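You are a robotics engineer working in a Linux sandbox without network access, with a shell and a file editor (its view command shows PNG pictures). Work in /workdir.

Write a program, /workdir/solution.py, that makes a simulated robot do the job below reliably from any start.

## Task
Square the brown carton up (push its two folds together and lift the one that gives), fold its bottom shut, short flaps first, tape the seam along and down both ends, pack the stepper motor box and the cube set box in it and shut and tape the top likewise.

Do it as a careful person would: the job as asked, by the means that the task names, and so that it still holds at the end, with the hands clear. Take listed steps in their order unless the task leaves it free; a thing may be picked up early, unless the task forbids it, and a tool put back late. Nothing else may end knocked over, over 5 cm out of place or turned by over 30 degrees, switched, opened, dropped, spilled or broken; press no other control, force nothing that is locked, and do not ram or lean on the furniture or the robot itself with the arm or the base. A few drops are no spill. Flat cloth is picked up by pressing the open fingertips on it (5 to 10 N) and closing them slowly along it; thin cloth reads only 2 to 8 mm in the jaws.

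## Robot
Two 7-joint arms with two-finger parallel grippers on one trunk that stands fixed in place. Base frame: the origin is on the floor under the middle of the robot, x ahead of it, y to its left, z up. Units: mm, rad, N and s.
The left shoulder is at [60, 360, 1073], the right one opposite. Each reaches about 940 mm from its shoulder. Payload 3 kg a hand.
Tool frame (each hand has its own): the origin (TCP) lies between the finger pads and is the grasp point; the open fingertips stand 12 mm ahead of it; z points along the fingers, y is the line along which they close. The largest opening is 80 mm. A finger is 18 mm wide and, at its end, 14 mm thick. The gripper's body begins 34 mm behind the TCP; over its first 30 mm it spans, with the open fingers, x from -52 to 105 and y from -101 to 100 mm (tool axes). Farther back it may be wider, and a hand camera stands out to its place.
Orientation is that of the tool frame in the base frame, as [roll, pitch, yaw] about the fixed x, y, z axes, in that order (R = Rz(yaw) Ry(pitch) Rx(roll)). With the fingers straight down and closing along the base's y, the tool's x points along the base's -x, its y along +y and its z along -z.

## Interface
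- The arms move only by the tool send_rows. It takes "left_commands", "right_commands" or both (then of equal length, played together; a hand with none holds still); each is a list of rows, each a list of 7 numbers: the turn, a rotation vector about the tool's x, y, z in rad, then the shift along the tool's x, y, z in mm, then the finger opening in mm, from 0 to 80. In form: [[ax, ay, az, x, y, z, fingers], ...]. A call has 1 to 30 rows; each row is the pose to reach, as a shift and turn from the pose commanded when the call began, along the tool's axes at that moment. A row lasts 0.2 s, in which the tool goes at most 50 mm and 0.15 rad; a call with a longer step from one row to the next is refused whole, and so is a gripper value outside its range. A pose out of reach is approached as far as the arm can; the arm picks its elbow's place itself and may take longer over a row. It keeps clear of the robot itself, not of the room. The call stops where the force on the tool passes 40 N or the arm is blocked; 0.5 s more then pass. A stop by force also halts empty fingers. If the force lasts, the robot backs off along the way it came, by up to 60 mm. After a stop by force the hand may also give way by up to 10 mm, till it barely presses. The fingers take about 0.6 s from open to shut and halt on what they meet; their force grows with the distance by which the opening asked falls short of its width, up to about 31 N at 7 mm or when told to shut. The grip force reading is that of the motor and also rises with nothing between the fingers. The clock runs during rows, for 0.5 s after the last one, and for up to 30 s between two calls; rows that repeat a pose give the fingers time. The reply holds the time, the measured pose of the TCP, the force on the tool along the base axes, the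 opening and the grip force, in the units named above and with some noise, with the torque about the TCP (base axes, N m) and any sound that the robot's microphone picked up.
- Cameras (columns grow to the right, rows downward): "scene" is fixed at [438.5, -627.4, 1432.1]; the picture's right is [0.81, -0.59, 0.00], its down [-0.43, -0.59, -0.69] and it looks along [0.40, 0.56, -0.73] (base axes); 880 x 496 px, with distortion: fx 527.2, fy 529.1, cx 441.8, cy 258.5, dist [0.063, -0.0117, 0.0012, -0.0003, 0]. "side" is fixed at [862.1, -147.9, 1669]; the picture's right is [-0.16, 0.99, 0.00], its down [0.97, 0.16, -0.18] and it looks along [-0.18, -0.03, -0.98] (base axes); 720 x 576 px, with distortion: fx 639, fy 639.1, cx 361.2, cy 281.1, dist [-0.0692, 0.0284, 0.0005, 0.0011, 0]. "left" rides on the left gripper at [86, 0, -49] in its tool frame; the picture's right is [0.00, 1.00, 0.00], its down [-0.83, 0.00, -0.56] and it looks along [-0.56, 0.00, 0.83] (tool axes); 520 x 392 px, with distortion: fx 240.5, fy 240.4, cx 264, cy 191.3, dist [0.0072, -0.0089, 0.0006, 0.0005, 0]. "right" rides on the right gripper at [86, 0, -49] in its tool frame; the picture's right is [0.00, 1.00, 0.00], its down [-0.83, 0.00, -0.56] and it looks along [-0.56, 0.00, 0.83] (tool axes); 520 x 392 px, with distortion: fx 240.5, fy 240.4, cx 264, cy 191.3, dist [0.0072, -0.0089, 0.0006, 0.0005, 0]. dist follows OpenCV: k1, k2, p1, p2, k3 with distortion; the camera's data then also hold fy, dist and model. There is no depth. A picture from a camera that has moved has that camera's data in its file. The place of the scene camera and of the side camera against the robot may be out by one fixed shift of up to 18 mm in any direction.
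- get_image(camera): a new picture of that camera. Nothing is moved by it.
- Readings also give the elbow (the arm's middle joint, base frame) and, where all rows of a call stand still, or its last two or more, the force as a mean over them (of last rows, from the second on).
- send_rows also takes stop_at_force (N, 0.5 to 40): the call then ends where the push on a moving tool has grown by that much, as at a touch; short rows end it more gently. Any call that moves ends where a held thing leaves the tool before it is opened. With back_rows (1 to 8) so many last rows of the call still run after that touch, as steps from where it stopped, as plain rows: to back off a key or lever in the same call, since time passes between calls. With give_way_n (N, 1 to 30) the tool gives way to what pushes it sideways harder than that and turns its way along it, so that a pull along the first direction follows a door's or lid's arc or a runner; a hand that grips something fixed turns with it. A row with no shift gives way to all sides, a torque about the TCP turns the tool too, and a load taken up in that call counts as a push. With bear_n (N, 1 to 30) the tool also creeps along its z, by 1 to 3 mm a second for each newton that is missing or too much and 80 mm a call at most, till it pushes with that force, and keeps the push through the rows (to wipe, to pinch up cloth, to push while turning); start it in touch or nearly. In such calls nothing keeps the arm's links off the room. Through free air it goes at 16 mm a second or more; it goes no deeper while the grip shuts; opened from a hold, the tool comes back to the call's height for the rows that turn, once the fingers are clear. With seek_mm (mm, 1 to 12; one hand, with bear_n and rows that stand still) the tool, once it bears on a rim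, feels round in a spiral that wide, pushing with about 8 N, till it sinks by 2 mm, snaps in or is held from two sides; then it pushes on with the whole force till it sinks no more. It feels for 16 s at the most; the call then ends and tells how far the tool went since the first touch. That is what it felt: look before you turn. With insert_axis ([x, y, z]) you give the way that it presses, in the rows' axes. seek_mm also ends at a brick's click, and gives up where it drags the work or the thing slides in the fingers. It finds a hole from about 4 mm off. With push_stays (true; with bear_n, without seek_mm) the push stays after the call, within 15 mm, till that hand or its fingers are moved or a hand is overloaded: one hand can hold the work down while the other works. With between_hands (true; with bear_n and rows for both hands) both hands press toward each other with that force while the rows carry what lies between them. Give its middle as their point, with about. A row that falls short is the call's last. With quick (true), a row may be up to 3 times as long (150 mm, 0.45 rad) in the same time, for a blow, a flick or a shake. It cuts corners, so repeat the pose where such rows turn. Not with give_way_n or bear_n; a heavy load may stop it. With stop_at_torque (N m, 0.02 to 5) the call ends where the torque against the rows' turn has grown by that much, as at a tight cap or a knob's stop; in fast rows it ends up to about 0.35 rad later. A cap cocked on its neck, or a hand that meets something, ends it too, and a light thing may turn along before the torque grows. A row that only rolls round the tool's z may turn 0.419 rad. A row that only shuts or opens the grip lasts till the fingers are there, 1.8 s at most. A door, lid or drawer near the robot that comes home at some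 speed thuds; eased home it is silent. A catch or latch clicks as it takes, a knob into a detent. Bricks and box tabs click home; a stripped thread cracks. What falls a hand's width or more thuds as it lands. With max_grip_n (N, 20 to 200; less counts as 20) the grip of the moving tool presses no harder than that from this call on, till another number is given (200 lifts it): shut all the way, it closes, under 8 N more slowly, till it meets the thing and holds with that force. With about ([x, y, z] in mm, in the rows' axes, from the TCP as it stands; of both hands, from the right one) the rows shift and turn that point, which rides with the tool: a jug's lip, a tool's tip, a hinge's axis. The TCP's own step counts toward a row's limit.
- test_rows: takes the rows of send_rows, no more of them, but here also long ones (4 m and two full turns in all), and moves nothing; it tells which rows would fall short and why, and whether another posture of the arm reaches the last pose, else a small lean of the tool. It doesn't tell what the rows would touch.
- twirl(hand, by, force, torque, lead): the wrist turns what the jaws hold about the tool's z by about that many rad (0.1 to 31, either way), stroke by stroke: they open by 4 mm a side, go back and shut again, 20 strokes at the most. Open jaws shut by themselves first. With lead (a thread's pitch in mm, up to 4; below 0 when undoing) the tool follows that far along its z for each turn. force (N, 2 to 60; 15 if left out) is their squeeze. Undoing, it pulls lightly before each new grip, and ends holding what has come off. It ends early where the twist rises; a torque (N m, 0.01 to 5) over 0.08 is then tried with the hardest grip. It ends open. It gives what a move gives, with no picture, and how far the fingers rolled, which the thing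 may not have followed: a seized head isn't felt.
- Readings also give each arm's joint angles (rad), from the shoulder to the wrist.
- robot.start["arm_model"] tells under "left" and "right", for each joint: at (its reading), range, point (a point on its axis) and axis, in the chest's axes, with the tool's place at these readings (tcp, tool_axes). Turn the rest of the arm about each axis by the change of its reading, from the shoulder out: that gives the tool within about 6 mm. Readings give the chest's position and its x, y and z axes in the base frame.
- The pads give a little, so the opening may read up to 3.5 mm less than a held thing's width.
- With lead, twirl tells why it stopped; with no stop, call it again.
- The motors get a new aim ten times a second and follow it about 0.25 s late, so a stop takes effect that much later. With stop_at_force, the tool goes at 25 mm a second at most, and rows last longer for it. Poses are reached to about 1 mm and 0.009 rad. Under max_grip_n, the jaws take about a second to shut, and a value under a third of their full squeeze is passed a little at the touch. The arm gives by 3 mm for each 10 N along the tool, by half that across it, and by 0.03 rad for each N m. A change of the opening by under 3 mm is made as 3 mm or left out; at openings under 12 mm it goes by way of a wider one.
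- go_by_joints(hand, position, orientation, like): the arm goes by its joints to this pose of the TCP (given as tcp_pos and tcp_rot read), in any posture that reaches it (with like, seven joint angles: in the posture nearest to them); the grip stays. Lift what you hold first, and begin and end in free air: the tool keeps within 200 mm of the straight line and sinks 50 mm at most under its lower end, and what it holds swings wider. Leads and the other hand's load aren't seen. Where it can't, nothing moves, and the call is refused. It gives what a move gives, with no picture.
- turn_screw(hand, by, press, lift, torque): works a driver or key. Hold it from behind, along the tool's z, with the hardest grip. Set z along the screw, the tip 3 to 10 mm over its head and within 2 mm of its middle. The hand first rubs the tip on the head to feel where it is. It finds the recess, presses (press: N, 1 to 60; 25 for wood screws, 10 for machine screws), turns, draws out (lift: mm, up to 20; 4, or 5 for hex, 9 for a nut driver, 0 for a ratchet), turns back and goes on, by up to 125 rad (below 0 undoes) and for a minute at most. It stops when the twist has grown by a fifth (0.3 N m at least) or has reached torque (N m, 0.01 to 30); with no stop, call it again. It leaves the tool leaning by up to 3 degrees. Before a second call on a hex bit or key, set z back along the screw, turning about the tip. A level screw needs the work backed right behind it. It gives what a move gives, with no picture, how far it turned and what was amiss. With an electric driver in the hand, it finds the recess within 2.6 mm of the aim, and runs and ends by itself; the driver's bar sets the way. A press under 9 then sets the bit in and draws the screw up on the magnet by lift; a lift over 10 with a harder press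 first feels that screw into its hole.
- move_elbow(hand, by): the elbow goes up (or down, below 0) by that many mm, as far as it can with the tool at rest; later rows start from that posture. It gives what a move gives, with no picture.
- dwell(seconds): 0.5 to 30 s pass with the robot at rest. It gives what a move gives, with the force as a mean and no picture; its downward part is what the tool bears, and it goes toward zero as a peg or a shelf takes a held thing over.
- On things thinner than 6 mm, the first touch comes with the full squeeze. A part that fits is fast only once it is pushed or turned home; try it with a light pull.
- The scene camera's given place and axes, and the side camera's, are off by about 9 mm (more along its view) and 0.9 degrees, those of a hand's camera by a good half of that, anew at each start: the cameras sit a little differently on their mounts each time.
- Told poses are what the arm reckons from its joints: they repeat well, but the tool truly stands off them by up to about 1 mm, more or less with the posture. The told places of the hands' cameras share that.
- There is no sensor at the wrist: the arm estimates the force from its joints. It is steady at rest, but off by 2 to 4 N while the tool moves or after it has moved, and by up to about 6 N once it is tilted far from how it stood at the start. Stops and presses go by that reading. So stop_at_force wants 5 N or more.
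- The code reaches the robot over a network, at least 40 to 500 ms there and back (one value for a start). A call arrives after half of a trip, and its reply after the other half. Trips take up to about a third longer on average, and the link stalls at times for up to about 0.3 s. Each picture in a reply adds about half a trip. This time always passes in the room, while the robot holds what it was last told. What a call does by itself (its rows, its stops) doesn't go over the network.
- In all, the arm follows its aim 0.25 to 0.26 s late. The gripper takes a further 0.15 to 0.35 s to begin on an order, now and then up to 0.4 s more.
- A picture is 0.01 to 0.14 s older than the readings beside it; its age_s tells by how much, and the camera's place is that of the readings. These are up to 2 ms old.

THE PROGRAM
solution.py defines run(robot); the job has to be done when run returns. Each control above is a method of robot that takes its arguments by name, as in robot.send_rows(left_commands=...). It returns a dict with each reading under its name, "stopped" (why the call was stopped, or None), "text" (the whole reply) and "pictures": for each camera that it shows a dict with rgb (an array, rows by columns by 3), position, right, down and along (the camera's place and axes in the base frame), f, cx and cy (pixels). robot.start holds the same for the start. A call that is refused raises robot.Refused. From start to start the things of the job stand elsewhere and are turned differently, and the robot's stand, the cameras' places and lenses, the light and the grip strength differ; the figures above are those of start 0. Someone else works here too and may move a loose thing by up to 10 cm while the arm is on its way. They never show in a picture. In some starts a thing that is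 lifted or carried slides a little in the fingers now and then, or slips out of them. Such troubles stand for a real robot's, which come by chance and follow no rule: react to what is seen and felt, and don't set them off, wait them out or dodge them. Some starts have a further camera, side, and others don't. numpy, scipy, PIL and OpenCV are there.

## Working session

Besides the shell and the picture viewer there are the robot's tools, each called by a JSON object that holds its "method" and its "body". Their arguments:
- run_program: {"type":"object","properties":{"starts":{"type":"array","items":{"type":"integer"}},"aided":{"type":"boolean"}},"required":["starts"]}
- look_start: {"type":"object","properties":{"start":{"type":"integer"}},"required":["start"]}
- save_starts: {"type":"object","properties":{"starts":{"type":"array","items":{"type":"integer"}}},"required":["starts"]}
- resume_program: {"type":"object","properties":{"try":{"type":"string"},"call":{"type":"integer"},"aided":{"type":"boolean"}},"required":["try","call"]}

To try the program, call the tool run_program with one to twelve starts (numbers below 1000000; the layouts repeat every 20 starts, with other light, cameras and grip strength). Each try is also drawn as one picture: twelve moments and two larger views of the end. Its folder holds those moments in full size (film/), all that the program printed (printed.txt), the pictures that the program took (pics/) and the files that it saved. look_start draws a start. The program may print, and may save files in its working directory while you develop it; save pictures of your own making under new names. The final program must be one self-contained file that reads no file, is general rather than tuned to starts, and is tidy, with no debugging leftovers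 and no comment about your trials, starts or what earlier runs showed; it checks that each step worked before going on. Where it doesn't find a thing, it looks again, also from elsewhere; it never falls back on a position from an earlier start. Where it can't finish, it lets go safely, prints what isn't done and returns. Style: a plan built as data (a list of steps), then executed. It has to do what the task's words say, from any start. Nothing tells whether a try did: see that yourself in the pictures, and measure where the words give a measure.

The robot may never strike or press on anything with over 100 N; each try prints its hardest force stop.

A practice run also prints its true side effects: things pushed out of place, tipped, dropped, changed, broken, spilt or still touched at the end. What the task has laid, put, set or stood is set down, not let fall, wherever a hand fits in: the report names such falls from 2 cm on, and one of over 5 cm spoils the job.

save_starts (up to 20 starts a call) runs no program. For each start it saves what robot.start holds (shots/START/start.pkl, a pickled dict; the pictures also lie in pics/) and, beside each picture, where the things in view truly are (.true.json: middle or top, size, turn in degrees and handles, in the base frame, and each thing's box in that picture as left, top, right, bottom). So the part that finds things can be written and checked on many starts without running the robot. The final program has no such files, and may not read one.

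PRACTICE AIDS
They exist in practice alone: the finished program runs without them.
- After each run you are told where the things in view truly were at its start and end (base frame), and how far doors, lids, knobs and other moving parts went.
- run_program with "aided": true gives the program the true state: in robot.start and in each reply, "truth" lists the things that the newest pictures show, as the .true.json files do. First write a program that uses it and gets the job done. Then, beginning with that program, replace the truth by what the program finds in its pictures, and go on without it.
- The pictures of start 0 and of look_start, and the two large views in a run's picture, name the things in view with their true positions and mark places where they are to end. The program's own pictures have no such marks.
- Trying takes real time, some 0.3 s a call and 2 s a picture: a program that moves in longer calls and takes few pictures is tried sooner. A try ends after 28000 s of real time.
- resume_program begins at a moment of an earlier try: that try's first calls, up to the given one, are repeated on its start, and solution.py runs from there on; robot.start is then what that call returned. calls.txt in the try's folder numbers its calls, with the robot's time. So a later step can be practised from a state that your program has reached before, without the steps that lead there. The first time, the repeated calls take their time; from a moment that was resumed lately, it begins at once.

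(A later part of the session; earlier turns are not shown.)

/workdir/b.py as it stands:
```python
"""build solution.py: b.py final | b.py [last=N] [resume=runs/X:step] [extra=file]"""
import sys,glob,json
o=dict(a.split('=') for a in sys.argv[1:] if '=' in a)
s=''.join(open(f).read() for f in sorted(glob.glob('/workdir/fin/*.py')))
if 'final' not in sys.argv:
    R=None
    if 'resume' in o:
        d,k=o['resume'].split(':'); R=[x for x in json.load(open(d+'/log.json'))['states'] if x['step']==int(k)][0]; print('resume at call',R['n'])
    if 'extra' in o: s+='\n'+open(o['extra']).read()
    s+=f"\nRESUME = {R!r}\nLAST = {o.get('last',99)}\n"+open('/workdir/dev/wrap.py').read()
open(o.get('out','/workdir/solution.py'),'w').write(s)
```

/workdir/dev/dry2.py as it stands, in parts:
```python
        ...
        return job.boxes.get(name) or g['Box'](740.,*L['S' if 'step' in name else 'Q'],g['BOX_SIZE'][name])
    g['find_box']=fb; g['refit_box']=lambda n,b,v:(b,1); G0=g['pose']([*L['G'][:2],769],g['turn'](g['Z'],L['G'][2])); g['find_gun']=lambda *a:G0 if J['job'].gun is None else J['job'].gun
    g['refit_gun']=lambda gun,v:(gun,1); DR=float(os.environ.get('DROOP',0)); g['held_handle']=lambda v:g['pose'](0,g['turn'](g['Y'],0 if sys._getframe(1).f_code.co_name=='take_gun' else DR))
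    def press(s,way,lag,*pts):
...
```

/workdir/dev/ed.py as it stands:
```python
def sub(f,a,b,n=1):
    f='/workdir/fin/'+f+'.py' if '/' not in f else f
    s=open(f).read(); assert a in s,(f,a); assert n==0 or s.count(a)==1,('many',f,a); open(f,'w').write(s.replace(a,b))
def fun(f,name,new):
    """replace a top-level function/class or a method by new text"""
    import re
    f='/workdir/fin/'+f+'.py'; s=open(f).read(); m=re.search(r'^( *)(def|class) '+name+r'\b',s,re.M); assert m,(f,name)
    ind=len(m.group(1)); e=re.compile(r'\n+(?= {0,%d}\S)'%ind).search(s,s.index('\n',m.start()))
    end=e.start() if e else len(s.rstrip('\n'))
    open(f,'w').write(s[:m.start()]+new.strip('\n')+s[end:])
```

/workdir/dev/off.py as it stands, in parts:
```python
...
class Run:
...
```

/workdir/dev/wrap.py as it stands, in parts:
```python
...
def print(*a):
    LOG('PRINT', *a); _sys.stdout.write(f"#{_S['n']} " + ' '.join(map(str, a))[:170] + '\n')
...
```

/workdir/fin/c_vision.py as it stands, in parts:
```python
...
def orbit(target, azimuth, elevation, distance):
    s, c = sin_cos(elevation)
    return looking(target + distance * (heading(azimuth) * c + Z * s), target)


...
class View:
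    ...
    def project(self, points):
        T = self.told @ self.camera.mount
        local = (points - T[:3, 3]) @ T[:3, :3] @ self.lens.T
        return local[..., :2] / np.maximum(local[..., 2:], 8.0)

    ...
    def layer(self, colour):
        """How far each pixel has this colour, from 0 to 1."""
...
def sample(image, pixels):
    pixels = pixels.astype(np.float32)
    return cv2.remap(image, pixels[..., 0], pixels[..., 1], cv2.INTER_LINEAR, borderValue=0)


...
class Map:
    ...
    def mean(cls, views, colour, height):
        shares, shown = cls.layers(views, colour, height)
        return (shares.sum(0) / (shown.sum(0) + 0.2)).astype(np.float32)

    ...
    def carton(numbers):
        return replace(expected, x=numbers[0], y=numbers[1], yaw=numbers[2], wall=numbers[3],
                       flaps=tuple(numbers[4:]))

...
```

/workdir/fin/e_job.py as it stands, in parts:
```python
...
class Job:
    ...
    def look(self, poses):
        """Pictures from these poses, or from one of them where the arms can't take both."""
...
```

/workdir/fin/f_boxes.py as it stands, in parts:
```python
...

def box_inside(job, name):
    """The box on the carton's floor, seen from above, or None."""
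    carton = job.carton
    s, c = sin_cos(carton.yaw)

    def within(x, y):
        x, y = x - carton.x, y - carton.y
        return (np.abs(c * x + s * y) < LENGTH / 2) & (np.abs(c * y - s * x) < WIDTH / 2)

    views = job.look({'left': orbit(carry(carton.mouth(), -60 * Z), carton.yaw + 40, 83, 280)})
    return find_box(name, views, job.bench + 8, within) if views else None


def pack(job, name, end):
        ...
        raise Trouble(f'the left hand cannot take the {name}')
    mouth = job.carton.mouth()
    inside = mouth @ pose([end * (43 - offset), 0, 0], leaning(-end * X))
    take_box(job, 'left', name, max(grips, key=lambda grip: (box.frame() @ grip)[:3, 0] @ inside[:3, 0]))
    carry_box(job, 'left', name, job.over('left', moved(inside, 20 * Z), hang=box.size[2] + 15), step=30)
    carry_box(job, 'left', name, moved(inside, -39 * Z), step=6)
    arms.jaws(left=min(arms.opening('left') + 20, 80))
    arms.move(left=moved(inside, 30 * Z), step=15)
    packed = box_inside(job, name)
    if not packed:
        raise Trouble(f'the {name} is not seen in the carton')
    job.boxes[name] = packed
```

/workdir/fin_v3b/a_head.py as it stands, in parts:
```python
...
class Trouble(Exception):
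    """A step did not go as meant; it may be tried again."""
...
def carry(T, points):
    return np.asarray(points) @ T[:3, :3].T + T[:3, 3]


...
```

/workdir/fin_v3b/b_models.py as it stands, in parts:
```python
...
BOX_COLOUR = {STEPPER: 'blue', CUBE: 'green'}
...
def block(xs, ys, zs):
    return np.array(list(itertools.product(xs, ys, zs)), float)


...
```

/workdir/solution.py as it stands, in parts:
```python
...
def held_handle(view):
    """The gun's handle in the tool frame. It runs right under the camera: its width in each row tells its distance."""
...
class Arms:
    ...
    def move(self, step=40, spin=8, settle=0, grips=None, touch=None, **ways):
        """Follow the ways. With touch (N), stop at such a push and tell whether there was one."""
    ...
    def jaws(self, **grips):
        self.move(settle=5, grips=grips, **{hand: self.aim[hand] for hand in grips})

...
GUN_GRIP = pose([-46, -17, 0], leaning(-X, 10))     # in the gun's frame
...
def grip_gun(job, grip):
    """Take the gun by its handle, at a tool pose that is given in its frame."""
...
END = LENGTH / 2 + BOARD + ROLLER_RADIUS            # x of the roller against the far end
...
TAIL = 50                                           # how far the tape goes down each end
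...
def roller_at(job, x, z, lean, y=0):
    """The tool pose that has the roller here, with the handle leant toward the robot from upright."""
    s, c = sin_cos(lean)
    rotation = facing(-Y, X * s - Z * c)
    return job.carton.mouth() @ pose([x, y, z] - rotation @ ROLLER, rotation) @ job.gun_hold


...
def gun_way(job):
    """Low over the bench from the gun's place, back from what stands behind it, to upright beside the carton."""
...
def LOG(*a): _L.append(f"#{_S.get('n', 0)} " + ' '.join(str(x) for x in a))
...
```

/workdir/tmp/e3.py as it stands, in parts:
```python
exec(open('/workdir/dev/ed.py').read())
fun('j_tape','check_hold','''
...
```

```bash
cd /workdir && cat > tmp/e4.py <<'E'
exec(open('/workdir/dev/ed.py').read())
fun('f_boxes','box_inside','''
def box_inside(job, name):
    """Whether the box shows in the carton, seen from above."""
    mouth = job.carton.mouth()
    inside = carry(mouth, block(range(-95, 96, 5), range(-65, 66, 5), [-45]))[None]
    for view in job.look({'left': orbit(carry(mouth, -60 * Z), job.carton.yaw + 40, 83, 280)}):
        if sample(view.layer(BOX_COLOUR[name]), view.project(inside)).mean() > 0.04:
            job.boxes[name] = replace(job.boxes[name], x=job.carton.x, y=job.carton.y)
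            return True
    return False
''')
sub('f_boxes','''    packed = box_inside(job, name)
    if not packed:
        raise Trouble(f'the {name} is not seen in the carton')
    job.boxes[name] = packed
''','''    if not box_inside(job, name):
        raise Trouble(f'the {name} is not seen in the carton')
''')
sub('/workdir/dev/dry2.py',"g['refit_gun']=lambda","INS={}; bi=g['box_inside']\n    def box_inside(job,name):\n        job.look({'left': g['orbit'](g['carry'](job.carton.mouth(), -60 * g['Z']), job.carton.yaw + 40, 83, 280)}); r=name in INS; INS[name]=1; return r\n    g['box_inside']=box_inside\n    g['refit_gun']=lambda")
sub('/workdir/dev/dry2.py',"g['find_box']=fb;","\n    if 'SPOS' in os.environ: L['S']=list(map(float,os.environ['SPOS'].split(',')))\n    g['find_box']=fb;")
E
python tmp/e4.py; cat > tmp/b3.py <<'E'
exec(open('/workdir/dev/off.py').read())
import re
for d in sorted(glob.glob('/workdir/runs/044_*')):
    r=Run(d); out=[]
    if 14 not in r.states: continue
    m=r.states[14]['carton'].mouth(); inside=carry(m, block(range(-95, 96, 5), range(-65, 66, 5), [-45]))[None]
    for l in open(d+'/log.txt'):
        if 'pic left look box_inside' in l:
            v=r.view(int(l.split()[0][1:])); out.append('%.2f/%.2f'%tuple(sample(v.layer(c),v.project(inside)).mean() for c in ('blue','green')))
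    print(d[18:],*out)
E
python tmp/b3.py; python dev/dry2.py 4 7 2>&1 | grep -v "joints\|  take \|roll_carton" | cut -c1-200; for p in 915,8,-94 920,8,-94 928,8,-94; do SPOS=$p LAST=1 python dev/dry2.py 12 2>&1 | grep -v "joints" | cut -c1-200 | head -5; done
```

```text
start1 0.00/0.00 0.16/0.00 0.16/0.00 0.16/0.18
start10 0.00/0.00 0.16/0.00 0.16/0.00 0.17/0.17
start13 0.00/0.00 0.00/0.00 0.15/0.00 0.15/0.00 0.16/0.17
start14 0.00/0.00 0.16/0.00 0.16/0.00 0.16/0.22
start15 0.00/0.00 0.16/0.00 0.15/0.00 0.16/0.17
start16 0.00/0.00 0.00/0.00 0.16/0.00 0.16/0.00 0.17/0.17
start17 0.00/0.00 0.16/0.01 0.16/0.02 0.16/0.18
start18 0.00/0.00 0.16/0.00 0.16/0.00 0.16/0.17
start19 0.00/0.00 0.16/0.00 0.16/0.00 0.16/0.18
start3 0.00/0.00 0.15/0.01 0.15/0.01 0.15/0.17
start9 0.00/0.00 0.16/0.00 0.15/0.00 0.16/0.17
=== layout 4
take_box take_box shift_box <genexpr>   #30  {} (385, 'l7', 'hand') l m0.00 [893. 152. 776.] [ 0.5  1.4 -0.5  0.8 -0.4  0.6 -1.7]
jaws take_box take_box shift_box   #31  {} (404, 'l7', 'hand') l m0.00 [893. 152. 776.] [ 0.5  1.4 -0.5  0.8 -0.4  0.6 -1.7]
carry_box shift_box <genexpr> stow_boxes   #32  {} (396, 'l7', 'hand') l m0.04 [681. 350. 796.] [ 0.1  1.1 -0.1  1.   0.1  1.8 -0.1]
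The carton is packed, shut and taped.
calls 388
=== layout 7
travel look seek see_carton   #233  {} (244, 'fin', 'fin') l m0.05 [ 723.   70. 1019.] [ 0.   1.   0.3  0.9  0.6  1.7 -1.3] r m0.95 [ 656. -198. 1025.] [-0.1  0.4  0.2  1.8  1.   1.4 -1.4]
The carton is packed, shut and taped.
calls 386
=== layout 12
   take cube set box left [749. 199. 761. -30.  -1.   0.  92.]
draw_box_nearer <genexpr> stow_boxes   #50  {} (393, 'fore', 'hand') l m0.02 [893.  40. 797.] [ 0.4  1.4  0.   0.8  0.   0.  -0.1]
   take stepper motor box left [841.  82. 776.  -1. -20.   0.  -4.]
The carton is packed, shut and taped.
=== layout 12
   take cube set box left [749. 199. 761. -30.  -1.   0.  92.]
Trouble (move the boxes out of the way): no hand can take the stepper motor box.
Trouble (move the boxes out of the way): no hand can take the stepper motor box.
Trouble (move the boxes out of the way): no hand can take the stepper motor box.
=== layout 12
   take cube set box left [749. 199. 761. -30.  -1.   0.  92.]
Trouble (move the boxes out of the way): no hand can take the stepper motor box.
Trouble (move the boxes out of the way): no hand can take the stepper motor box.
Trouble (move the boxes out of the way): no hand can take the stepper motor box.
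```

```bash
cd /workdir && cat > dev/inject.py <<'E'

# practice only: open the jaws somewhere on the gun's way, to exercise the recovery
_INJ = {'n': 0}
_take_gun = take_gun
def take_gun(job):
    top = job.carton.other_flaps > 0
    if 'rng' not in _INJ:
        _INJ['rng'] = np.random.default_rng(int(job.gun[0, 3] + job.gun[1, 3] * 7) % 1000 + 1); _INJ['bottom'] = _INJ['rng'].random() < 0.4
    key = 'T' if top else 'B'
    _INJ[key] = _INJ.get(key, 0) + 1
    if _INJ[key] > (2 if top else _INJ['bottom']): return _take_gun(job)
    grip_gun(job, GUN_GRIP)
    job.gun_hold, job.handle_taken = GUN_GRIP, held_handle(job.view('right'))
    way = gun_way(job) + [roller_at(job, END + 20, -TAIL, 0, -115)]
    k = int(_INJ['rng'].choice([6, 7, 8, 8, 9, 9, 10, 10, 11]))
    job.arms.move(right=way[:k], step=25, spin=7)
    LOG('INJECT', k)
    try: job.arms.jaws(right=40)
    except Trouble: pass
    job.gun_hold = None
    raise Trouble('injected drop %d' % k)
E
python b.py extra=dev/inject.py && python -c "import ast;ast.parse(open('solution.py').read())"
```

```text
(no output)
```

{"method": "run_program", "body": {"starts": [0,4,5,6,7,8,11,12,2,17,19,14], "aided": true}}

```text
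start 0: the program ran to its end; ended at 1222 s after 513 calls; force stops 0; side effects: none; picture: runs/045_start0/film.png
truly, at the start (base frame, mm): brown carton middle [774.0, -180.0, 742.0], turned -122.0 degrees; stepper motor box middle [830.0, -15.0, 765.0], turned 98.0 degrees; brown carton inside top [740.0, -159.0, 813.0], turned -122.0 degrees; cube set box middle [712.0, 58.0, 755.0], turned 45.0 degrees; brown carton back bottom flap middle [631.0, -256.0, 751.0], turned to 0.0 degrees (shut 90.0, open 0.0); brown carton right bottom flap middle [618.0, -283.0, 744.0], turned to -0.0 degrees (shut 90.0, open 0.0); brown carton right wall middle [684.0, -324.0, 744.0], turned to 2.0 degrees (shut 90.0, open 0.0); brown carton back wall middle [700.0, -299.0, 751.0], turned to 178.0 degrees (shut 90.0, open 0.0); brown carton front bottom flap middle [705.0, -137.0, 742.0], turned to 0.0 degrees (shut 90.0, open 0.0); brown carton left bottom flap middle [724.0, -113.0, 748.0], turned to 0.0 degrees (shut 90.0, open 0.0); brown carton right top flap middle [750.0, -365.0, 744.0], turned to -0.0 degrees (shut 90.0, open 0.0); brown carton back top flap middle [769.0, -342.0, 751.0], turned to 0.0 degrees (shut 90.0, open 0.0); brown carton left wall middle [790.0, -154.0, 748.0], turned to 2.0 degrees (shut 90.0, open 0.0); brown carton front top flap middle [843.0, -223.0, 742.0], turned to 0.0 degrees (shut 90.0, open 0.0); brown carton left top flap middle [855.0, -195.0, 748.0], turned to 0.0 degrees (shut 90.0, open 0.0)
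truly, at the end (base frame, mm): brown carton middle [695.0, 7.0, 787.0], turned -14.0 degrees; stepper motor box middle [638.0, -60.0, 772.0], turned 165.0 degrees; brown carton inside top [677.0, -63.0, 748.0], turned -14.0 degrees; cube set box middle [720.0, -81.0, 762.0], turned -13.0 degrees; red tape gun middle [669.0, -287.0, 809.0], turned -113.0 degrees; brown carton back top flap middle [671.0, -106.0, 855.0], turned to 52.9 degrees (shut 90.0, open 0.0); brown carton back wall middle [664.0, -134.0, 787.0], turned to 91.6 degrees (shut 90.0, open 0.0); brown carton left top flap middle [615.0, -46.0, 830.0], turned to 88.1 degrees (shut 90.0, open 0.0); brown carton left wall middle [580.0, -39.0, 787.0], turned to 88.4 degrees (shut 90.0, open 0.0); brown carton right top flap middle [743.0, -80.0, 830.0], turned to 88.1 degrees (shut 90.0, open 0.0); brown carton front top flap middle [688.0, -21.0, 855.0], turned to 52.7 degrees (shut 90.0, open 0.0)
truly, parts that move: brown carton back bottom flap turns from 90 (shut) to 0 (open) degrees: 0 at the start, -52.6 to 90.6 on the way, 90 at the end; brown carton right bottom flap turns from 90 (shut) to 0 (open) degrees: -0 at the start, -0 to 157.5 on the way, 89.7 at the end; brown carton right wall turns from 90 (shut) to 0 (open) degrees: 2 at the start, 2 to 135 on the way, 88.4 at the end; brown carton back wall turns from 90 (shut) to 0 (open) degrees: 178 at the start, 45 to 178 on the way, 91.6 at the end; brown carton front bottom flap turns from 90 (shut) to 0 (open) degrees: 0 at the start, -52 to 90.5 on the way, 90 at the end; brown carton left bottom flap turns from 90 (shut) to 0 (open) degrees: 0 at the start, 0 to 155.9 on the way, 89.7 at the end; brown carton right top flap turns from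 90 (shut) to 0 (open) degrees: -0 at the start, -0 to 118.4 on the way, 88.1 at the end; brown carton back top flap turns from 90 (shut) to 0 (open) degrees: 0 at the start, -73.5 to 91.5 on the way, 52.9 at the end
#428 Trouble (tape the top): injected drop 9.
#449 Trouble (ready the gun for the top): the tape gun is not where it was.
#469 Trouble (ready the gun for the top): the tape gun is not where it was.
#489 Trouble (ready the gun for the top): the tape gun is not where it was.
#509 Trouble (ready the gun for the top): the tape gun is not where it was.
#513 Not done: ready the gun for the top; tape the top; leave the gun in its place again; check the top tape.

start 4: the program ran to its end; ended at 1192 s after 572 calls; force stops 0; side effects: none; picture: runs/045_start4/film.png
truly, at the start (base frame, mm): brown carton middle [761.0, -119.0, 742.0], turned -106.0 degrees; stepper motor box middle [909.0, 163.0, 765.0], turned 34.0 degrees; brown carton inside top [723.0, -108.0, 813.0], turned -106.0 degrees; cube set box middle [679.0, 76.0, 755.0], turned -87.0 degrees; brown carton back bottom flap middle [644.0, -231.0, 751.0], turned to 0.0 degrees (shut 90.0, open 0.0); brown carton right bottom flap middle [639.0, -261.0, 744.0], turned to -0.0 degrees (shut 90.0, open 0.0); brown carton back wall middle [722.0, -254.0, 751.0], turned to 178.0 degrees (shut 90.0, open 0.0); brown carton front bottom flap middle [683.0, -97.0, 742.0], turned to 0.0 degrees (shut 90.0, open 0.0); brown carton back top flap middle [800.0, -276.0, 751.0], turned to 0.0 degrees (shut 90.0, open 0.0); brown carton left bottom flap middle [695.0, -69.0, 748.0], turned to 0.0 degrees (shut 90.0, open 0.0); brown carton left wall middle [769.0, -91.0, 748.0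], turned to 2.0 degrees (shut 90.0, open 0.0); red tape gun middle [804.0, -451.0, 769.0], turned 4.0 degrees; brown carton front top flap middle [839.0, -142.0, 742.0], turned to 0.0 degrees (shut 90.0, open 0.0); brown carton left top flap middle [843.0, -112.0, 748.0], turned to 0.0 degrees (shut 90.0, open 0.0)
truly, at the end (base frame, mm): brown carton middle [698.0, 8.0, 787.0], turned -14.0 degrees; stepper motor box middle [645.0, -61.0, 772.0], turned 166.0 degrees; brown carton inside top [681.0, -62.0, 748.0], turned -14.0 degrees; cube set box middle [721.0, -81.0, 762.0], turned 168.0 degrees; brown carton back top flap middle [678.0, -98.0, 833.0], turned to 90.1 degrees (shut 90.0, open 0.0); brown carton back wall middle [669.0, -133.0, 787.0], turned to 92.7 degrees (shut 90.0, open 0.0); brown carton left top flap middle [620.0, -45.0, 829.0], turned to 90.0 degrees (shut 90.0, open 0.0); brown carton left wall middle [585.0, -38.0, 787.0], turned to 87.3 degrees (shut 90.0, open 0.0); brown carton right top flap middle [748.0, -80.0, 829.0], turned to 90.0 degrees (shut 90.0, open 0.0)
truly, parts that move: brown carton back bottom flap turns from 90 (shut) to 0 (open) degrees: 0 at the start, -53.6 to 90.5 on the way, 90 at the end; brown carton right bottom flap turns from 90 (shut) to 0 (open) degrees: -0 at the start, -0 to 158.1 on the way, 89.7 at the end; brown carton back wall turns from 90 (shut) to 0 (open) degrees: 178 at the start, 45 to 178 on the way, 92.7 at the end; brown carton front bottom flap turns from 90 (shut) to 0 (open) degrees: 0 at the start, -52.6 to 90.5 on the way, 90.1 at the end; brown carton back top flap turns from 90 (shut) to 0 (open) degrees: 0 at the start, -75.2 to 91.2 on the way, 90.1 at the end; brown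 carton left bottom flap turns from 90 (shut) to 0 (open) degrees: 0 at the start, 0 to 156 on the way, 89.7 at the end; brown carton left wall turns from 90 (shut) to 0 (open) degrees: 2 at the start, 2 to 135 on the way, 87.3 at the end; brown carton front top flap turns from 90 (shut) to 0 (open) degrees: 0 at the start, -61.3 to 90.3 on the way, 90.3 at the end
#405 Trouble (tape the top): injected drop 8.
#461 Trouble (tape the top): injected drop 8.
#572 The carton is packed, shut and taped.

start 5: the program ran to its end; ended at 1475 s after 752 calls; force stops 0; side effects: none; picture: runs/045_start5/film.png
truly, at the start (base frame, mm): brown carton middle [723.0, -180.0, 742.0], turned -98.0 degrees; stepper motor box middle [770.0, -10.0, 765.0], turned 113.0 degrees; brown carton inside top [683.0, -174.0, 813.0], turned -98.0 degrees; cube set box middle [680.0, 98.0, 755.0], turned 0.0 degrees; brown carton back bottom flap middle [623.0, -307.0, 751.0], turned to 0.0 degrees (shut 90.0, open 0.0); brown carton right bottom flap middle [623.0, -338.0, 744.0], turned to -0.0 degrees (shut 90.0, open 0.0); brown carton front bottom flap middle [642.0, -169.0, 742.0], turned to 0.0 degrees (shut 90.0, open 0.0); brown carton left bottom flap middle [650.0, -140.0, 748.0], turned to 0.0 degrees (shut 90.0, open 0.0); brown carton back wall middle [704.0, -318.0, 751.0], turned to 178.0 degrees (shut 90.0, open 0.0); brown carton right wall middle [700.0, -348.0, 744.0], turned to 2.0 degrees (shut 90.0, open 0.0); brown carton left wall middle [727.0, -150.0, 748.0], turned to 2.0 degrees (shut 90.0, open 0.0); brown carton back top flap middle [784.0, -329.0, 751.0], turned to 0.0 degrees (shut 90.0, open 0.0)
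truly, at the end (base frame, mm): brown carton middle [691.0, 9.0, 787.0], turned -15.0 degrees; stepper motor box middle [638.0, -54.0, 772.0], turned -15.0 degrees; brown carton inside top [673.0, -60.0, 748.0], turned -15.0 degrees; cube set box middle [713.0, -77.0, 762.0], turned -15.0 degrees; red tape gun middle [701.0, -283.0, 789.0], turned 152.0 degrees; brown carton back top flap middle [667.0, -103.0, 855.0], turned to 52.6 degrees (shut 90.0, open 0.0); brown carton back wall middle [660.0, -131.0, 787.0], turned to 92.2 degrees (shut 90.0, open 0.0); brown carton left top flap middle [612.0, -43.0, 830.0], turned to 88.5 degrees (shut 90.0, open 0.0); brown carton left wall middle [577.0, -35.0, 787.0], turned to 87.8 degrees (shut 90.0, open 0.0); brown carton right top flap middle [739.0, -79.0, 830.0], turned to 88.5 degrees (shut 90.0, open 0.0); brown carton front top flap middle [684.0, -18.0, 855.0], turned to 52.8 degrees (shut 90.0, open 0.0)
truly, parts that move: brown carton back bottom flap turns from 90 (shut) to 0 (open) degrees: 0 at the start, -51.7 to 90.5 on the way, 90 at the end; brown carton right bottom flap turns from 90 (shut) to 0 (open) degrees: -0 at the start, -0 to 157.6 on the way, 89.7 at the end; brown carton front bottom flap turns from 90 (shut) to 0 (open) degrees: 0 at the start, -50.9 to 90.5 on the way, 90 at the end; brown carton left bottom flap turns from 90 (shut) to 0 (open) degrees: 0 at the start, 0 to 154.5 on the way, 89.7 at the end; brown carton back wall turns from 90 (shut) to 0 (open) degrees: 178 at the start, 45 to 178 on the way, 92.2 at the end; brown carton right wall turns from 90 (shut) to 0 (open) degrees: 2 at the start, 2 to 135 on the way, 87.8 at the end; brown carton left wall turns from 90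 (shut) to 0 (open) degrees: 2 at the start, 2 to 135 on the way, 87.8 at the end; brown carton back top flap turns from 90 (shut) to 0 (open) degrees: 0 at the start, -68.5 to 91.3 on the way, 52.6 at the end
#228 Trouble (putting the gun down): stopped in row 11 (right hand): the held thing left the tool.
#264 Trouble (check the bottom tape): the tape does not cover the seam and both ends.
#507 Trouble (tape the top): injected drop 10.
#528 Trouble (ready the gun for the top): the tape gun is not where it was.
#549 Trouble (ready the gun for the top): a pose is out of reach.
#650 Trouble (ready the gun for the top): the tape gun does not stay where it is put.
#749 Trouble (ready the gun for the top): the tape gun does not stay where it is put.
#752 Not done: ready the gun for the top; tape the top; leave the gun in its place again; check the top tape.

start 6: the program ran to its end; ended at 1407 s after 636 calls; force stops 0; side effects: none; picture: runs/045_start6/film.png
truly, at the start (base frame, mm): brown carton middle [767.0, -137.0, 742.0], turned -105.0 degrees; stepper motor box middle [932.0, 153.0, 765.0], turned 69.0 degrees; brown carton inside top [729.0, -127.0, 813.0], turned -105.0 degrees; cube set box middle [739.0, 56.0, 755.0], turned 32.0 degrees; brown carton back bottom flap middle [653.0, -252.0, 751.0], turned to 0.0 degrees (shut 90.0, open 0.0); brown carton back wall middle [732.0, -273.0, 751.0], turned to 178.0 degrees (shut 90.0, open 0.0); brown carton front bottom flap middle [689.0, -117.0, 742.0], turned to 0.0 degrees (shut 90.0, open 0.0); brown carton left bottom flap middle [700.0, -88.0, 748.0], turned to 0.0 degrees (shut 90.0, open 0.0); brown carton left wall middle [775.0, -108.0, 748.0], turned to 2.0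 degrees (shut 90.0, open 0.0); brown carton back top flap middle [811.0, -293.0, 751.0], turned to 0.0 degrees (shut 90.0, open 0.0); brown carton front top flap middle [846.0, -158.0, 742.0], turned to 0.0 degrees (shut 90.0, open 0.0); brown carton left top flap middle [850.0, -128.0, 748.0], turned to 0.0 degrees (shut 90.0, open 0.0)
truly, at the end (base frame, mm): brown carton middle [698.0, 9.0, 787.0], turned -14.0 degrees; stepper motor box middle [645.0, -54.0, 772.0], turned -15.0 degrees; brown carton inside top [681.0, -61.0, 748.0], turned -14.0 degrees; cube set box middle [719.0, -74.0, 762.0], turned -15.0 degrees; brown carton back top flap middle [677.0, -97.0, 833.0], turned to 90.1 degrees (shut 90.0, open 0.0); brown carton back wall middle [669.0, -132.0, 787.0], turned to 92.4 degrees (shut 90.0, open 0.0); brown carton left top flap middle [620.0, -44.0, 829.0], turned to 90.0 degrees (shut 90.0, open 0.0); brown carton left wall middle [585.0, -37.0, 787.0], turned to 87.6 degrees (shut 90.0, open 0.0)
truly, parts that move: brown carton back bottom flap turns from 90 (shut) to 0 (open) degrees: 0 at the start, -53.3 to 90.5 on the way, 90 at the end; brown carton back wall turns from 90 (shut) to 0 (open) degrees: 178 at the start, 45 to 178 on the way, 92.4 at the end; brown carton front bottom flap turns from 90 (shut) to 0 (open) degrees: 0 at the start, -53.3 to 90.6 on the way, 90 at the end; brown carton left bottom flap turns from 90 (shut) to 0 (open) degrees: 0 at the start, 0 to 159.4 on the way, 89.7 at the end; brown carton left wall turns from 90 (shut) to 0 (open) degrees: 2 at the start, 2 to 135 on the way, 87.6 at the end; brown carton back top flap turns from 90 (shut) to 0 (open) degrees: 0 at the start, -69.7 to 91.2 on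 the way, 90.1 at the end; brown carton front top flap turns from 90 (shut) to 0 (open) degrees: 0 at the start, -63.8 to 90.3 on the way, 90.3 at the end; brown carton left top flap turns from 90 (shut) to 0 (open) degrees: 0 at the start, 0 to 115.6 on the way, 90 at the end
#424 Trouble (tape the top): injected drop 7.
#472 Trouble (tape the top): injected drop 9.
#493 Trouble (ready the gun for the top): the tape gun is not where it was.
#636 The carton is packed, shut and taped.

start 7: the program ran to its end; ended at 1473 s after 705 calls; force stops 0; side effects: none; picture: runs/045_start7/film.png
truly, at the start (base frame, mm): brown carton middle [757.0, -136.0, 742.0], turned -91.0 degrees; stepper motor box middle [874.0, 112.0, 765.0], turned 76.0 degrees; brown carton inside top [718.0, -135.0, 813.0], turned -91.0 degrees; cube set box middle [721.0, 61.0, 755.0], turned 60.0 degrees; brown carton back bottom flap middle [673.0, -274.0, 751.0], turned to 0.0 degrees (shut 90.0, open 0.0); brown carton right bottom flap middle [676.0, -304.0, 744.0], turned to -0.0 degrees (shut 90.0, open 0.0); brown carton back wall middle [754.0, -276.0, 751.0], turned to 178.0 degrees (shut 90.0, open 0.0); brown carton right wall middle [753.0, -306.0, 744.0], turned to 2.0 degrees (shut 90.0, open 0.0); brown carton front bottom flap middle [676.0, -134.0, 742.0], turned to 0.0 degrees (shut 90.0, open 0.0); brown carton left bottom flap middle [681.0, -104.0, 748.0], turned to 0.0 degrees (shut 90.0, open 0.0); brown carton right top flap middle [831.0, -308.0, 744.0], turned to -0.0 degrees (shut 90.0, open 0.0); brown carton back top flap middle [835.0, -278.0, 751.0], turned to 0.0 degrees (shut 90.0, open 0.0); brown carton left wall middle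 [758.0, -106.0, 748.0], turned to 2.0 degrees (shut 90.0, open 0.0); brown carton front top flap middle [839.0, -138.0, 742.0], turned to 0.0 degrees (shut 90.0, open 0.0); brown carton left top flap middle [835.0, -108.0, 748.0], turned to 0.0 degrees (shut 90.0, open 0.0); red tape gun middle [827.0, -550.0, 769.0], turned 20.0 degrees
truly, at the end (base frame, mm): brown carton middle [695.0, 7.0, 787.0], turned -15.0 degrees; stepper motor box middle [643.0, -59.0, 772.0], turned 165.0 degrees; brown carton inside top [677.0, -62.0, 748.0], turned -15.0 degrees; cube set box middle [716.0, -79.0, 762.0], turned -14.0 degrees; red tape gun middle [752.0, -256.0, 789.0], turned 171.0 degrees; brown carton back top flap middle [671.0, -106.0, 855.0], turned to 52.7 degrees (shut 90.0, open 0.0); brown carton back wall middle [664.0, -133.0, 787.0], turned to 92.5 degrees (shut 90.0, open 0.0); brown carton left top flap middle [616.0, -45.0, 830.0], turned to 88.6 degrees (shut 90.0, open 0.0); brown carton left wall middle [581.0, -37.0, 787.0], turned to 87.5 degrees (shut 90.0, open 0.0); brown carton right top flap middle [743.0, -81.0, 830.0], turned to 88.6 degrees (shut 90.0, open 0.0); brown carton front top flap middle [688.0, -20.0, 855.0], turned to 52.8 degrees (shut 90.0, open 0.0)
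truly, parts that move: brown carton back bottom flap turns from 90 (shut) to 0 (open) degrees: 0 at the start, -52.4 to 90.6 on the way, 90 at the end; brown carton right bottom flap turns from 90 (shut) to 0 (open) degrees: -0 at the start, -0 to 157.7 on the way, 89.7 at the end; brown carton back wall turns from 90 (shut) to 0 (open) degrees: 178 at the start, 45 to 178 on the way, 92.5 at the end; brown carton right wall turns from 90 (shut) to 0 (open) degrees: 2 at the start, 2 to 135 on the way, 87.5 at the end; brown carton front bottom flap turns from 90 (shut) to 0 (open) degrees: 0 at the start, -53 to 90.5 on the way, 90 at the end; brown carton left bottom flap turns from 90 (shut) to 0 (open) degrees: 0 at the start, 0 to 154.4 on the way, 89.7 at the end; brown carton right top flap turns from 90 (shut) to 0 (open) degrees: -0 at the start, -0 to 122.2 on the way, 88.6 at the end; brown carton back top flap turns from 90 (shut) to 0 (open) degrees: 0 at the start, -71.2 to 91.3 on the way, 52.7 at the end
#187 Trouble (tape the bottom): injected drop 8.
#458 Trouble (tape the top): injected drop 10.
#479 Trouble (ready the gun for the top): the tape gun is not where it was.
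#502 Trouble (ready the gun for the top): the grip on the gun's handle is bad.
#603 Trouble (ready the gun for the top): the tape gun does not stay where it is put.
#702 Trouble (ready the gun for the top): the tape gun does not stay where it is put.
#705 Not done: ready the gun for the top; tape the top; leave the gun in its place again; check the top tape.

start 8: the program ran to its end; ended at 837 s after 448 calls; force stops 1, the hardest at 40 N; side effects: none; picture: runs/045_start8/film.png
truly, at the start (base frame, mm): stepper motor box middle [889.0, 99.0, 765.0], turned 68.0 degrees; brown carton inside top [755.0, -138.0, 813.0], turned 119.0 degrees; cube set box middle [817.0, 210.0, 755.0], turned -45.0 degrees; brown carton left top flap middle [668.0, -221.0, 748.0], turned to 0.0 degrees (shut 90.0, open 0.0); brown carton front top flap middle [650.0, -197.0, 742.0], turned to 0.0 degrees (shut 90.0, open 0.0); brown carton back top flap middle [581.0, -75.0, 751.0], turned to 0.0 degrees (shut 90.0, open 0.0); brown carton left wall middle [735.0, -183.0, 748.0], turned to 2.0 degrees (shut 90.0, open 0.0); brown carton right top flap middle [570.0, -46.0, 744.0], turned to -0.0 degrees (shut 90.0, open 0.0); brown carton back wall middle [652.0, -35.0, 751.0], turned to 178.0 degrees (shut 90.0, open 0.0); brown carton right wall middle [638.0, -9.0, 744.0], turned to 2.0 degrees (shut 90.0, open 0.0); brown carton right bottom flap middle [705.0, 29.0, 744.0], turned to -0.0 degrees (shut 90.0, open 0.0); brown carton back bottom flap middle [723.0, 5.0, 751.0], turned to 0.0 degrees (shut 90.0, open 0.0); brown carton left bottom flap middle [803.0, -146.0, 748.0], turned to 0.0 degrees (shut 90.0, open 0.0); brown carton front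 bottom flap middle [792.0, -117.0, 742.0], turned to 0.0 degrees (shut 90.0, open 0.0); red tape gun middle [760.0, -493.0, 769.0], turned 22.0 degrees
truly, at the end (base frame, mm): brown carton middle [711.0, -4.0, 856.0], turned 166.0 degrees; stepper motor box middle [795.0, 349.0, 765.0], turned 0.0 degrees; brown carton inside top [693.0, -73.0, 896.0], turned 166.0 degrees; cube set box middle [596.0, 347.0, 755.0], turned -180.0 degrees; brown carton back bottom flap middle [677.0, -114.0, 923.0], turned to 53.2 degrees (shut 90.0, open 0.0); brown carton back wall middle [670.0, -142.0, 856.0], turned to 92.3 degrees (shut 90.0, open 0.0); red tape gun middle [718.0, -279.0, 789.0], turned 164.0 degrees; brown carton right bottom flap middle [625.0, -58.0, 895.0], turned to 95.4 degrees (shut 90.0, open 0.0); brown carton right wall middle [591.0, -48.0, 856.0], turned to 87.7 degrees (shut 90.0, open 0.0); brown carton back top flap middle [670.0, -142.0, 775.0], turned to 0.2 degrees (shut 90.0, open 0.0); brown carton left bottom flap middle [755.0, -88.0, 895.0], turned to 95.5 degrees (shut 90.0, open 0.0); brown carton front bottom flap middle [703.0, -32.0, 924.0], turned to 53.2 degrees (shut 90.0, open 0.0); brown carton right top flap middle [591.0, -47.0, 779.0], turned to 0.1 degrees (shut 90.0, open 0.0); brown carton left wall middle [789.0, -98.0, 856.0], turned to 87.7 degrees (shut 90.0, open 0.0)
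truly, parts that move: brown carton left top flap turns from 90 (shut) to 0 (open) degrees: 0 at the start, 0 to 0 on the way, -0 at the end; brown carton front top flap turns from 90 (shut) to 0 (open) degrees: 0 at the start, -0.2 to 3.2 on the way, 1 at the end; brown carton back top flap turns from 90 (shut) to 0 (open) degrees: 0 at the start, -1.4 to 1.3 on the way, 0.2 at the end; brown carton left wall turns from 90 (shut) to 0 (open) degrees: 2 at the start, 2 to 135 on the way, 87.7 at the end; brown carton right top flap turns from 90 (shut) to 0 (open) degrees: -0 at the start, -0 to 0.1 on the way, 0.1 at the end; brown carton back wall turns from 90 (shut) to 0 (open) degrees: 178 at the start, 45 to 178 on the way, 92.3 at the end; brown carton right wall turns from 90 (shut) to 0 (open) degrees: 2 at the start, 2 to 135 on the way, 87.7 at the end; brown carton right bottom flap turns from 90 (shut) to 0 (open) degrees: -0 at the start, -0 to 157.6 on the way, 95.4 at the end
#200 Trouble (tape the bottom): injected drop 10.
#222 Trouble (ready the gun for the bottom): a pose is out of reach.
#245 Trouble (ready the gun for the bottom): stopped in row 3 (right hand): the force on the tool passed its limit at 40 N (the readings are from after the stop).
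#346 Trouble (ready the gun for the bottom): the tape gun does not stay where it is put.
#445 Trouble (ready the gun for the bottom): the tape gun does not stay where it is put.
#448 Not done: ready the gun for the bottom; tape the bottom; leave the gun in its place; check the bottom tape; turn the carton over; spread the long top flaps; pack the step

start 11: the program ran to its end; ended at 573 s after 302 calls; force stops 0; side effects: none; picture: runs/045_start11/film.png
truly, at the start (base frame, mm): brown carton middle [728.0, -37.0, 742.0], turned -101.0 degrees; stepper motor box middle [777.0, 125.0, 765.0], turned 148.0 degrees; brown carton inside top [689.0, -29.0, 813.0], turned -101.0 degrees; cube set box middle [738.0, 232.0, 755.0], turned -112.0 degrees; brown carton back bottom flap middle [621.0, -158.0, 751.0], turned to 0.0 degrees (shut 90.0, open 0.0); brown carton right bottom flap middle [619.0, -189.0, 744.0], turned to -0.0 degrees (shut 90.0, open 0.0); brown carton right wall middle [695.0, -204.0, 744.0], turned to 2.0 degrees (shut 90.0, open 0.0); brown carton back wall middle [701.0, -174.0, 751.0], turned to 178.0 degrees (shut 90.0, open 0.0); brown carton front bottom flap middle [648.0, -21.0, 742.0], turned to 0.0 degrees (shut 90.0, open 0.0); brown carton left bottom flap middle [658.0, 8.0, 748.0], turned to 0.0 degrees (shut 90.0, open 0.0); brown carton right top flap middle [771.0, -219.0, 744.0], turned to -0.0 degrees (shut 90.0, open 0.0); brown carton back top flap middle [780.0, -190.0, 751.0], turned to 0.0 degrees (shut 90.0, open 0.0); red tape gun middle [739.0, -426.0, 769.0], turned 11.0 degrees; brown carton left wall middle [734.0, -8.0, 748.0], turned to 2.0 degrees (shut 90.0, open 0.0)
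truly, at the end (base frame, mm): brown carton middle [686.0, 22.0, 856.0], turned 159.0 degrees; stepper motor box middle [795.0, 347.0, 765.0], turned -1.0 degrees; brown carton inside top [660.0, -45.0, 896.0], turned 159.0 degrees; cube set box middle [597.0, 347.0, 755.0], turned -180.0 degrees; brown carton back bottom flap middle [640.0, -83.0, 923.0], turned to 53.3 degrees (shut 90.0, open 0.0); brown carton back wall middle [629.0, -110.0, 856.0], turned to 92.3 degrees (shut 90.0, open 0.0); brown carton right bottom flap middle [595.0, -21.0, 895.0], turned to 95.6 degrees (shut 90.0, open 0.0); brown carton left bottom flap middle [720.0, -67.0, 896.0], turned to 93.9 degrees (shut 90.0, open 0.0); brown carton back top flap middle [630.0, -109.0, 775.0], turned to 1.1 degrees (shut 90.0, open 0.0); brown carton right wall middle [563.0, -7.0, 856.0], turned to 87.7 degrees (shut 90.0, open 0.0); brown carton front bottom flap middle [676.0, -5.0, 924.0], turned to 53.2 degrees (shut 90.0, open 0.0); brown carton left wall middle [753.0, -81.0, 856.0], turned to 87.7 degrees (shut 90.0, open 0.0)
truly, parts that move: brown carton back bottom flap turns from 90 (shut) to 0 (open) degrees: 0 at the start, -54 to 90.5 on the way, 53.3 at the end; brown carton right bottom flap turns from 90 (shut) to 0 (open) degrees: -0 at the start, -0 to 157.6 on the way, 95.6 at the end; brown carton right wall turns from 90 (shut) to 0 (open) degrees: 2 at the start, 2 to 135 on the way, 87.7 at the end; brown carton back wall turns from 90 (shut) to 0 (open) degrees: 178 at the start, 45 to 178 on the way, 92.3 at the end; brown carton front bottom flap turns from 90 (shut) to 0 (open) degrees: 0 at the start, -52.6 to 90.5 on the way, 53.2 at the end; brown carton left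 bottom flap turns from 90 (shut) to 0 (open) degrees: 0 at the start, 0 to 155.1 on the way, 93.9 at the end; brown carton right top flap turns from 90 (shut) to 0 (open) degrees: -0 at the start, -0 to -0 on the way, 0 at the end; brown carton back top flap turns from 90 (shut) to 0 (open) degrees: 0 at the start, -1.2 to 1.7 on the way, 1.1 at the end
#187 Trouble (tape the bottom): injected drop 11.
#215 Trouble (ready the gun for the bottom): stopped in row 11 (right hand): the arm was blocked (forearm on something outside).
#243 Trouble (ready the gun for the bottom): stopped in row 2 (right hand): the arm was blocked (forearm on something outside).
#270 Trouble (ready the gun for the bottom): stopped in row 12 (right hand): the arm was blocked (forearm on something outside).
#297 Trouble (ready the gun for the bottom): stopped in row 12 (right hand): the arm was blocked (forearm on something outside).
#302 Not done: ready the gun for the bottom; tape the bottom; leave the gun in its place; check the bottom tape; turn the carton over; spread the long top flaps; pack the step

start 12: the program ran to its end; ended at 1225 s after 598 calls; force stops 0; side effects: none; picture: runs/045_start12/film.png
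truly, at the start (base frame, mm): brown carton middle [686.0, -72.0, 742.0], turned -63.0 degrees; stepper motor box middle [896.0, -38.0, 765.0], turned -93.0 degrees; brown carton inside top [650.0, -89.0, 813.0], turned -63.0 degrees; cube set box middle [822.0, 106.0, 755.0], turned 92.0 degrees; brown carton back bottom flap middle [677.0, -233.0, 751.0], turned to 0.0 degrees (shut 90.0, open 0.0); brown carton front bottom flap middle [613.0, -108.0, 742.0], turned to 0.0 degrees (shut 90.0, open 0.0); brown carton right bottom flap middle [694.0, -258.0, 744.0], turned to -0.0 degrees (shut 90.0, open 0.0); brown carton left bottom flap middle [603.0, -80.0, 748.0], turned to 0.0 degrees (shut 90.0, open 0.0); brown carton back wall middle [749.0, -196.0, 751.0], turned to 178.0 degrees (shut 90.0, open 0.0); brown carton right wall middle [763.0, -223.0, 744.0], turned to 2.0 degrees (shut 90.0, open 0.0); brown carton left wall middle [672.0, -45.0, 748.0], turned to 2.0 degrees (shut 90.0, open 0.0); brown carton back top flap middle [822.0, -159.0, 751.0], turned to 0.0 degrees (shut 90.0, open 0.0); brown carton left top flap middle [741.0, -10.0, 748.0], turned to 0.0 degrees (shut 90.0, open 0.0); brown carton front top flap middle [758.0, -35.0, 742.0], turned to 0.0 degrees (shut 90.0, open 0.0)
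truly, at the end (base frame, mm): brown carton middle [697.0, 11.0, 787.0], turned -14.0 degrees; stepper motor box middle [644.0, -52.0, 772.0], turned -12.0 degrees; brown carton inside top [680.0, -58.0, 748.0], turned -14.0 degrees; cube set box middle [720.0, -71.0, 762.0], turned 164.0 degrees; red tape gun middle [706.0, -291.0, 789.0], turned 176.0 degrees; brown carton back top flap middle [676.0, -102.0, 855.0], turned to 52.7 degrees (shut 90.0, open 0.0); brown carton back wall middle [669.0, -130.0, 787.0], turned to 92.7 degrees (shut 90.0, open 0.0); brown carton left top flap middle [619.0, -42.0, 830.0], turned to 88.6 degrees (shut 90.0, open 0.0); brown carton left wall middle [584.0, -35.0, 787.0], turned to 87.3 degrees (shut 90.0, open 0.0)
truly, parts that move: brown carton back bottom flap turns from 90 (shut) to 0 (open) degrees: 0 at the start, -53 to 90.5 on the way, 90 at the end; brown carton front bottom flap turns from 90 (shut) to 0 (open) degrees: 0 at the start, -54 to 90.5 on the way, 90 at the end; brown carton right bottom flap turns from 90 (shut) to 0 (open) degrees: -0 at the start, -0 to 157.7 on the way, 89.7 at the end; brown carton left bottom flap turns from 90 (shut) to 0 (open) degrees: 0 at the start, 0 to 156.4 on the way, 89.7 at the end; brown carton back wall turns from 90 (shut) to 0 (open) degrees: 178 at the start, 45 to 178 on the way, 92.7 at the end; brown carton right wall turns from 90 (shut) to 0 (open) degrees: 2 at the start, 2 to 135 on the way, 87.3 at the end; brown carton left wall turns from 90 (shut) to 0 (open) degrees: 2 at the start, 2 to 135 on the way, 87.3 at the end; brown carton back top flap turns from 90 (shut) to 0 (open) degrees: 0 at the start, -68.3 to 91.2 on the way, 52.7 at the end
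#360 Trouble (pack the cube set box): the grip on the cube set box is bad.
#452 Trouble (tape the top): injected drop 6.
#496 Trouble (tape the top): injected drop 10.
#517 Trouble (ready the gun for the top): the tape gun is not where it was.
#537 Trouble (ready the gun for the top): the tape gun is not where it was.
#560 Trouble (ready the gun for the top): the grip on the gun's handle is bad.
#593 Trouble (ready the gun for the top): the tape gun is not where it was.
#598 Not done: ready the gun for the top; tape the top; leave the gun in its place again; check the top tape.

start 2: the program ran to its end; ended at 45 s after 36 calls; force stops 0; side effects: none; picture: runs/045_start2/film.png
truly, at the start (base frame, mm): brown carton middle [746.0, -30.0, 742.0], turned 93.0 degrees; stepper motor box middle [495.0, 16.0, 765.0], turned 171.0 degrees; brown carton inside top [786.0, -28.0, 813.0], turned 93.0 degrees; cube set box middle [430.0, 235.0, 755.0], turned -102.0 degrees; brown carton right top flap middle [661.0, 136.0, 744.0], turned to -0.0 degrees (shut 90.0, open 0.0); brown carton back top flap middle [658.0, 106.0, 751.0], turned to 0.0 degrees (shut 90.0, open 0.0); carton leaflet middle [772.0, 395.0, 873.0], turned 1.0 degrees; brown carton back wall middle [740.0, 110.0, 751.0], turned to 178.0 degrees (shut 90.0, open 0.0); brown carton left top flap middle [670.0, -63.0, 748.0], turned to 0.0 degrees (shut 90.0, open 0.0); brown carton front top flap middle [665.0, -34.0, 742.0], turned to 0.0 degrees (shut 90.0, open 0.0); brown carton left wall middle [747.0, -60.0, 748.0], turned to 2.0 degrees (shut 90.0, open 0.0); brown carton back bottom flap middle [821.0, 114.0, 751.0], turned to 0.0 degrees (shut 90.0, open 0.0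)
truly, at the end (base frame, mm): brown carton middle [746.0, -30.0, 742.0], turned 93.0 degrees; stepper motor box middle [495.0, 16.0, 765.0], turned 171.0 degrees; brown carton inside top [786.0, -28.0, 813.0], turned 93.0 degrees; cube set box middle [430.0, 235.0, 755.0], turned -102.0 degrees; carton leaflet middle [772.0, 395.0, 873.0], turned 1.0 degrees; brown carton right top flap middle [661.0, 136.0, 744.0], turned to -0.0 degrees (shut 90.0, open 0.0); brown carton back top flap middle [658.0, 106.0, 751.0], turned to 0.0 degrees (shut 90.0, open 0.0)
truly, parts that move: brown carton right top flap turns from 90 (shut) to 0 (open) degrees: -0 at the start, -0 to -0 on the way, -0 at the end; brown carton back top flap turns from 90 (shut) to 0 (open) degrees: 0 at the start, 0 to 0 on the way, 0 at the end; brown carton back wall turns from 90 (shut) to 0 (open) degrees: 178 at the start, 178 to 178 on the way, 178 at the end; brown carton left top flap turns from 90 (shut) to 0 (open) degrees: 0 at the start, 0 to 0 on the way, 0 at the end; brown carton front top flap turns from 90 (shut) to 0 (open) degrees: 0 at the start, 0 to 0 on the way, 0 at the end; brown carton left wall turns from 90 (shut) to 0 (open) degrees: 2 at the start, 2 to 2 on the way, 2 at the end; brown carton back bottom flap turns from 90 (shut) to 0 (open) degrees: 0 at the start, 0 to 0 on the way, 0 at the end; brown carton right wall turns from 90 (shut) to 0 (open) degrees: 2 at the start, 2 to 2 on the way, 2 at the end
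#12 Trouble (find the things): the tape gun lies out of reach.
#19 Trouble (find the things): the tape gun lies out of reach.
#26 Trouble (find the things): the tape gun lies out of reach.
#33 Trouble (find the things): the tape gun lies out of reach.
#36 Not done: find the things; move the boxes out of the way; slide the flat carton into reach; square the carton; stand it bottom up; spread the long bottom flaps; fold the

start 17: the program ran to its end; ended at 588 s after 307 calls; force stops 1, the hardest at 40 N; side effects: none; picture: runs/045_start17/film.png
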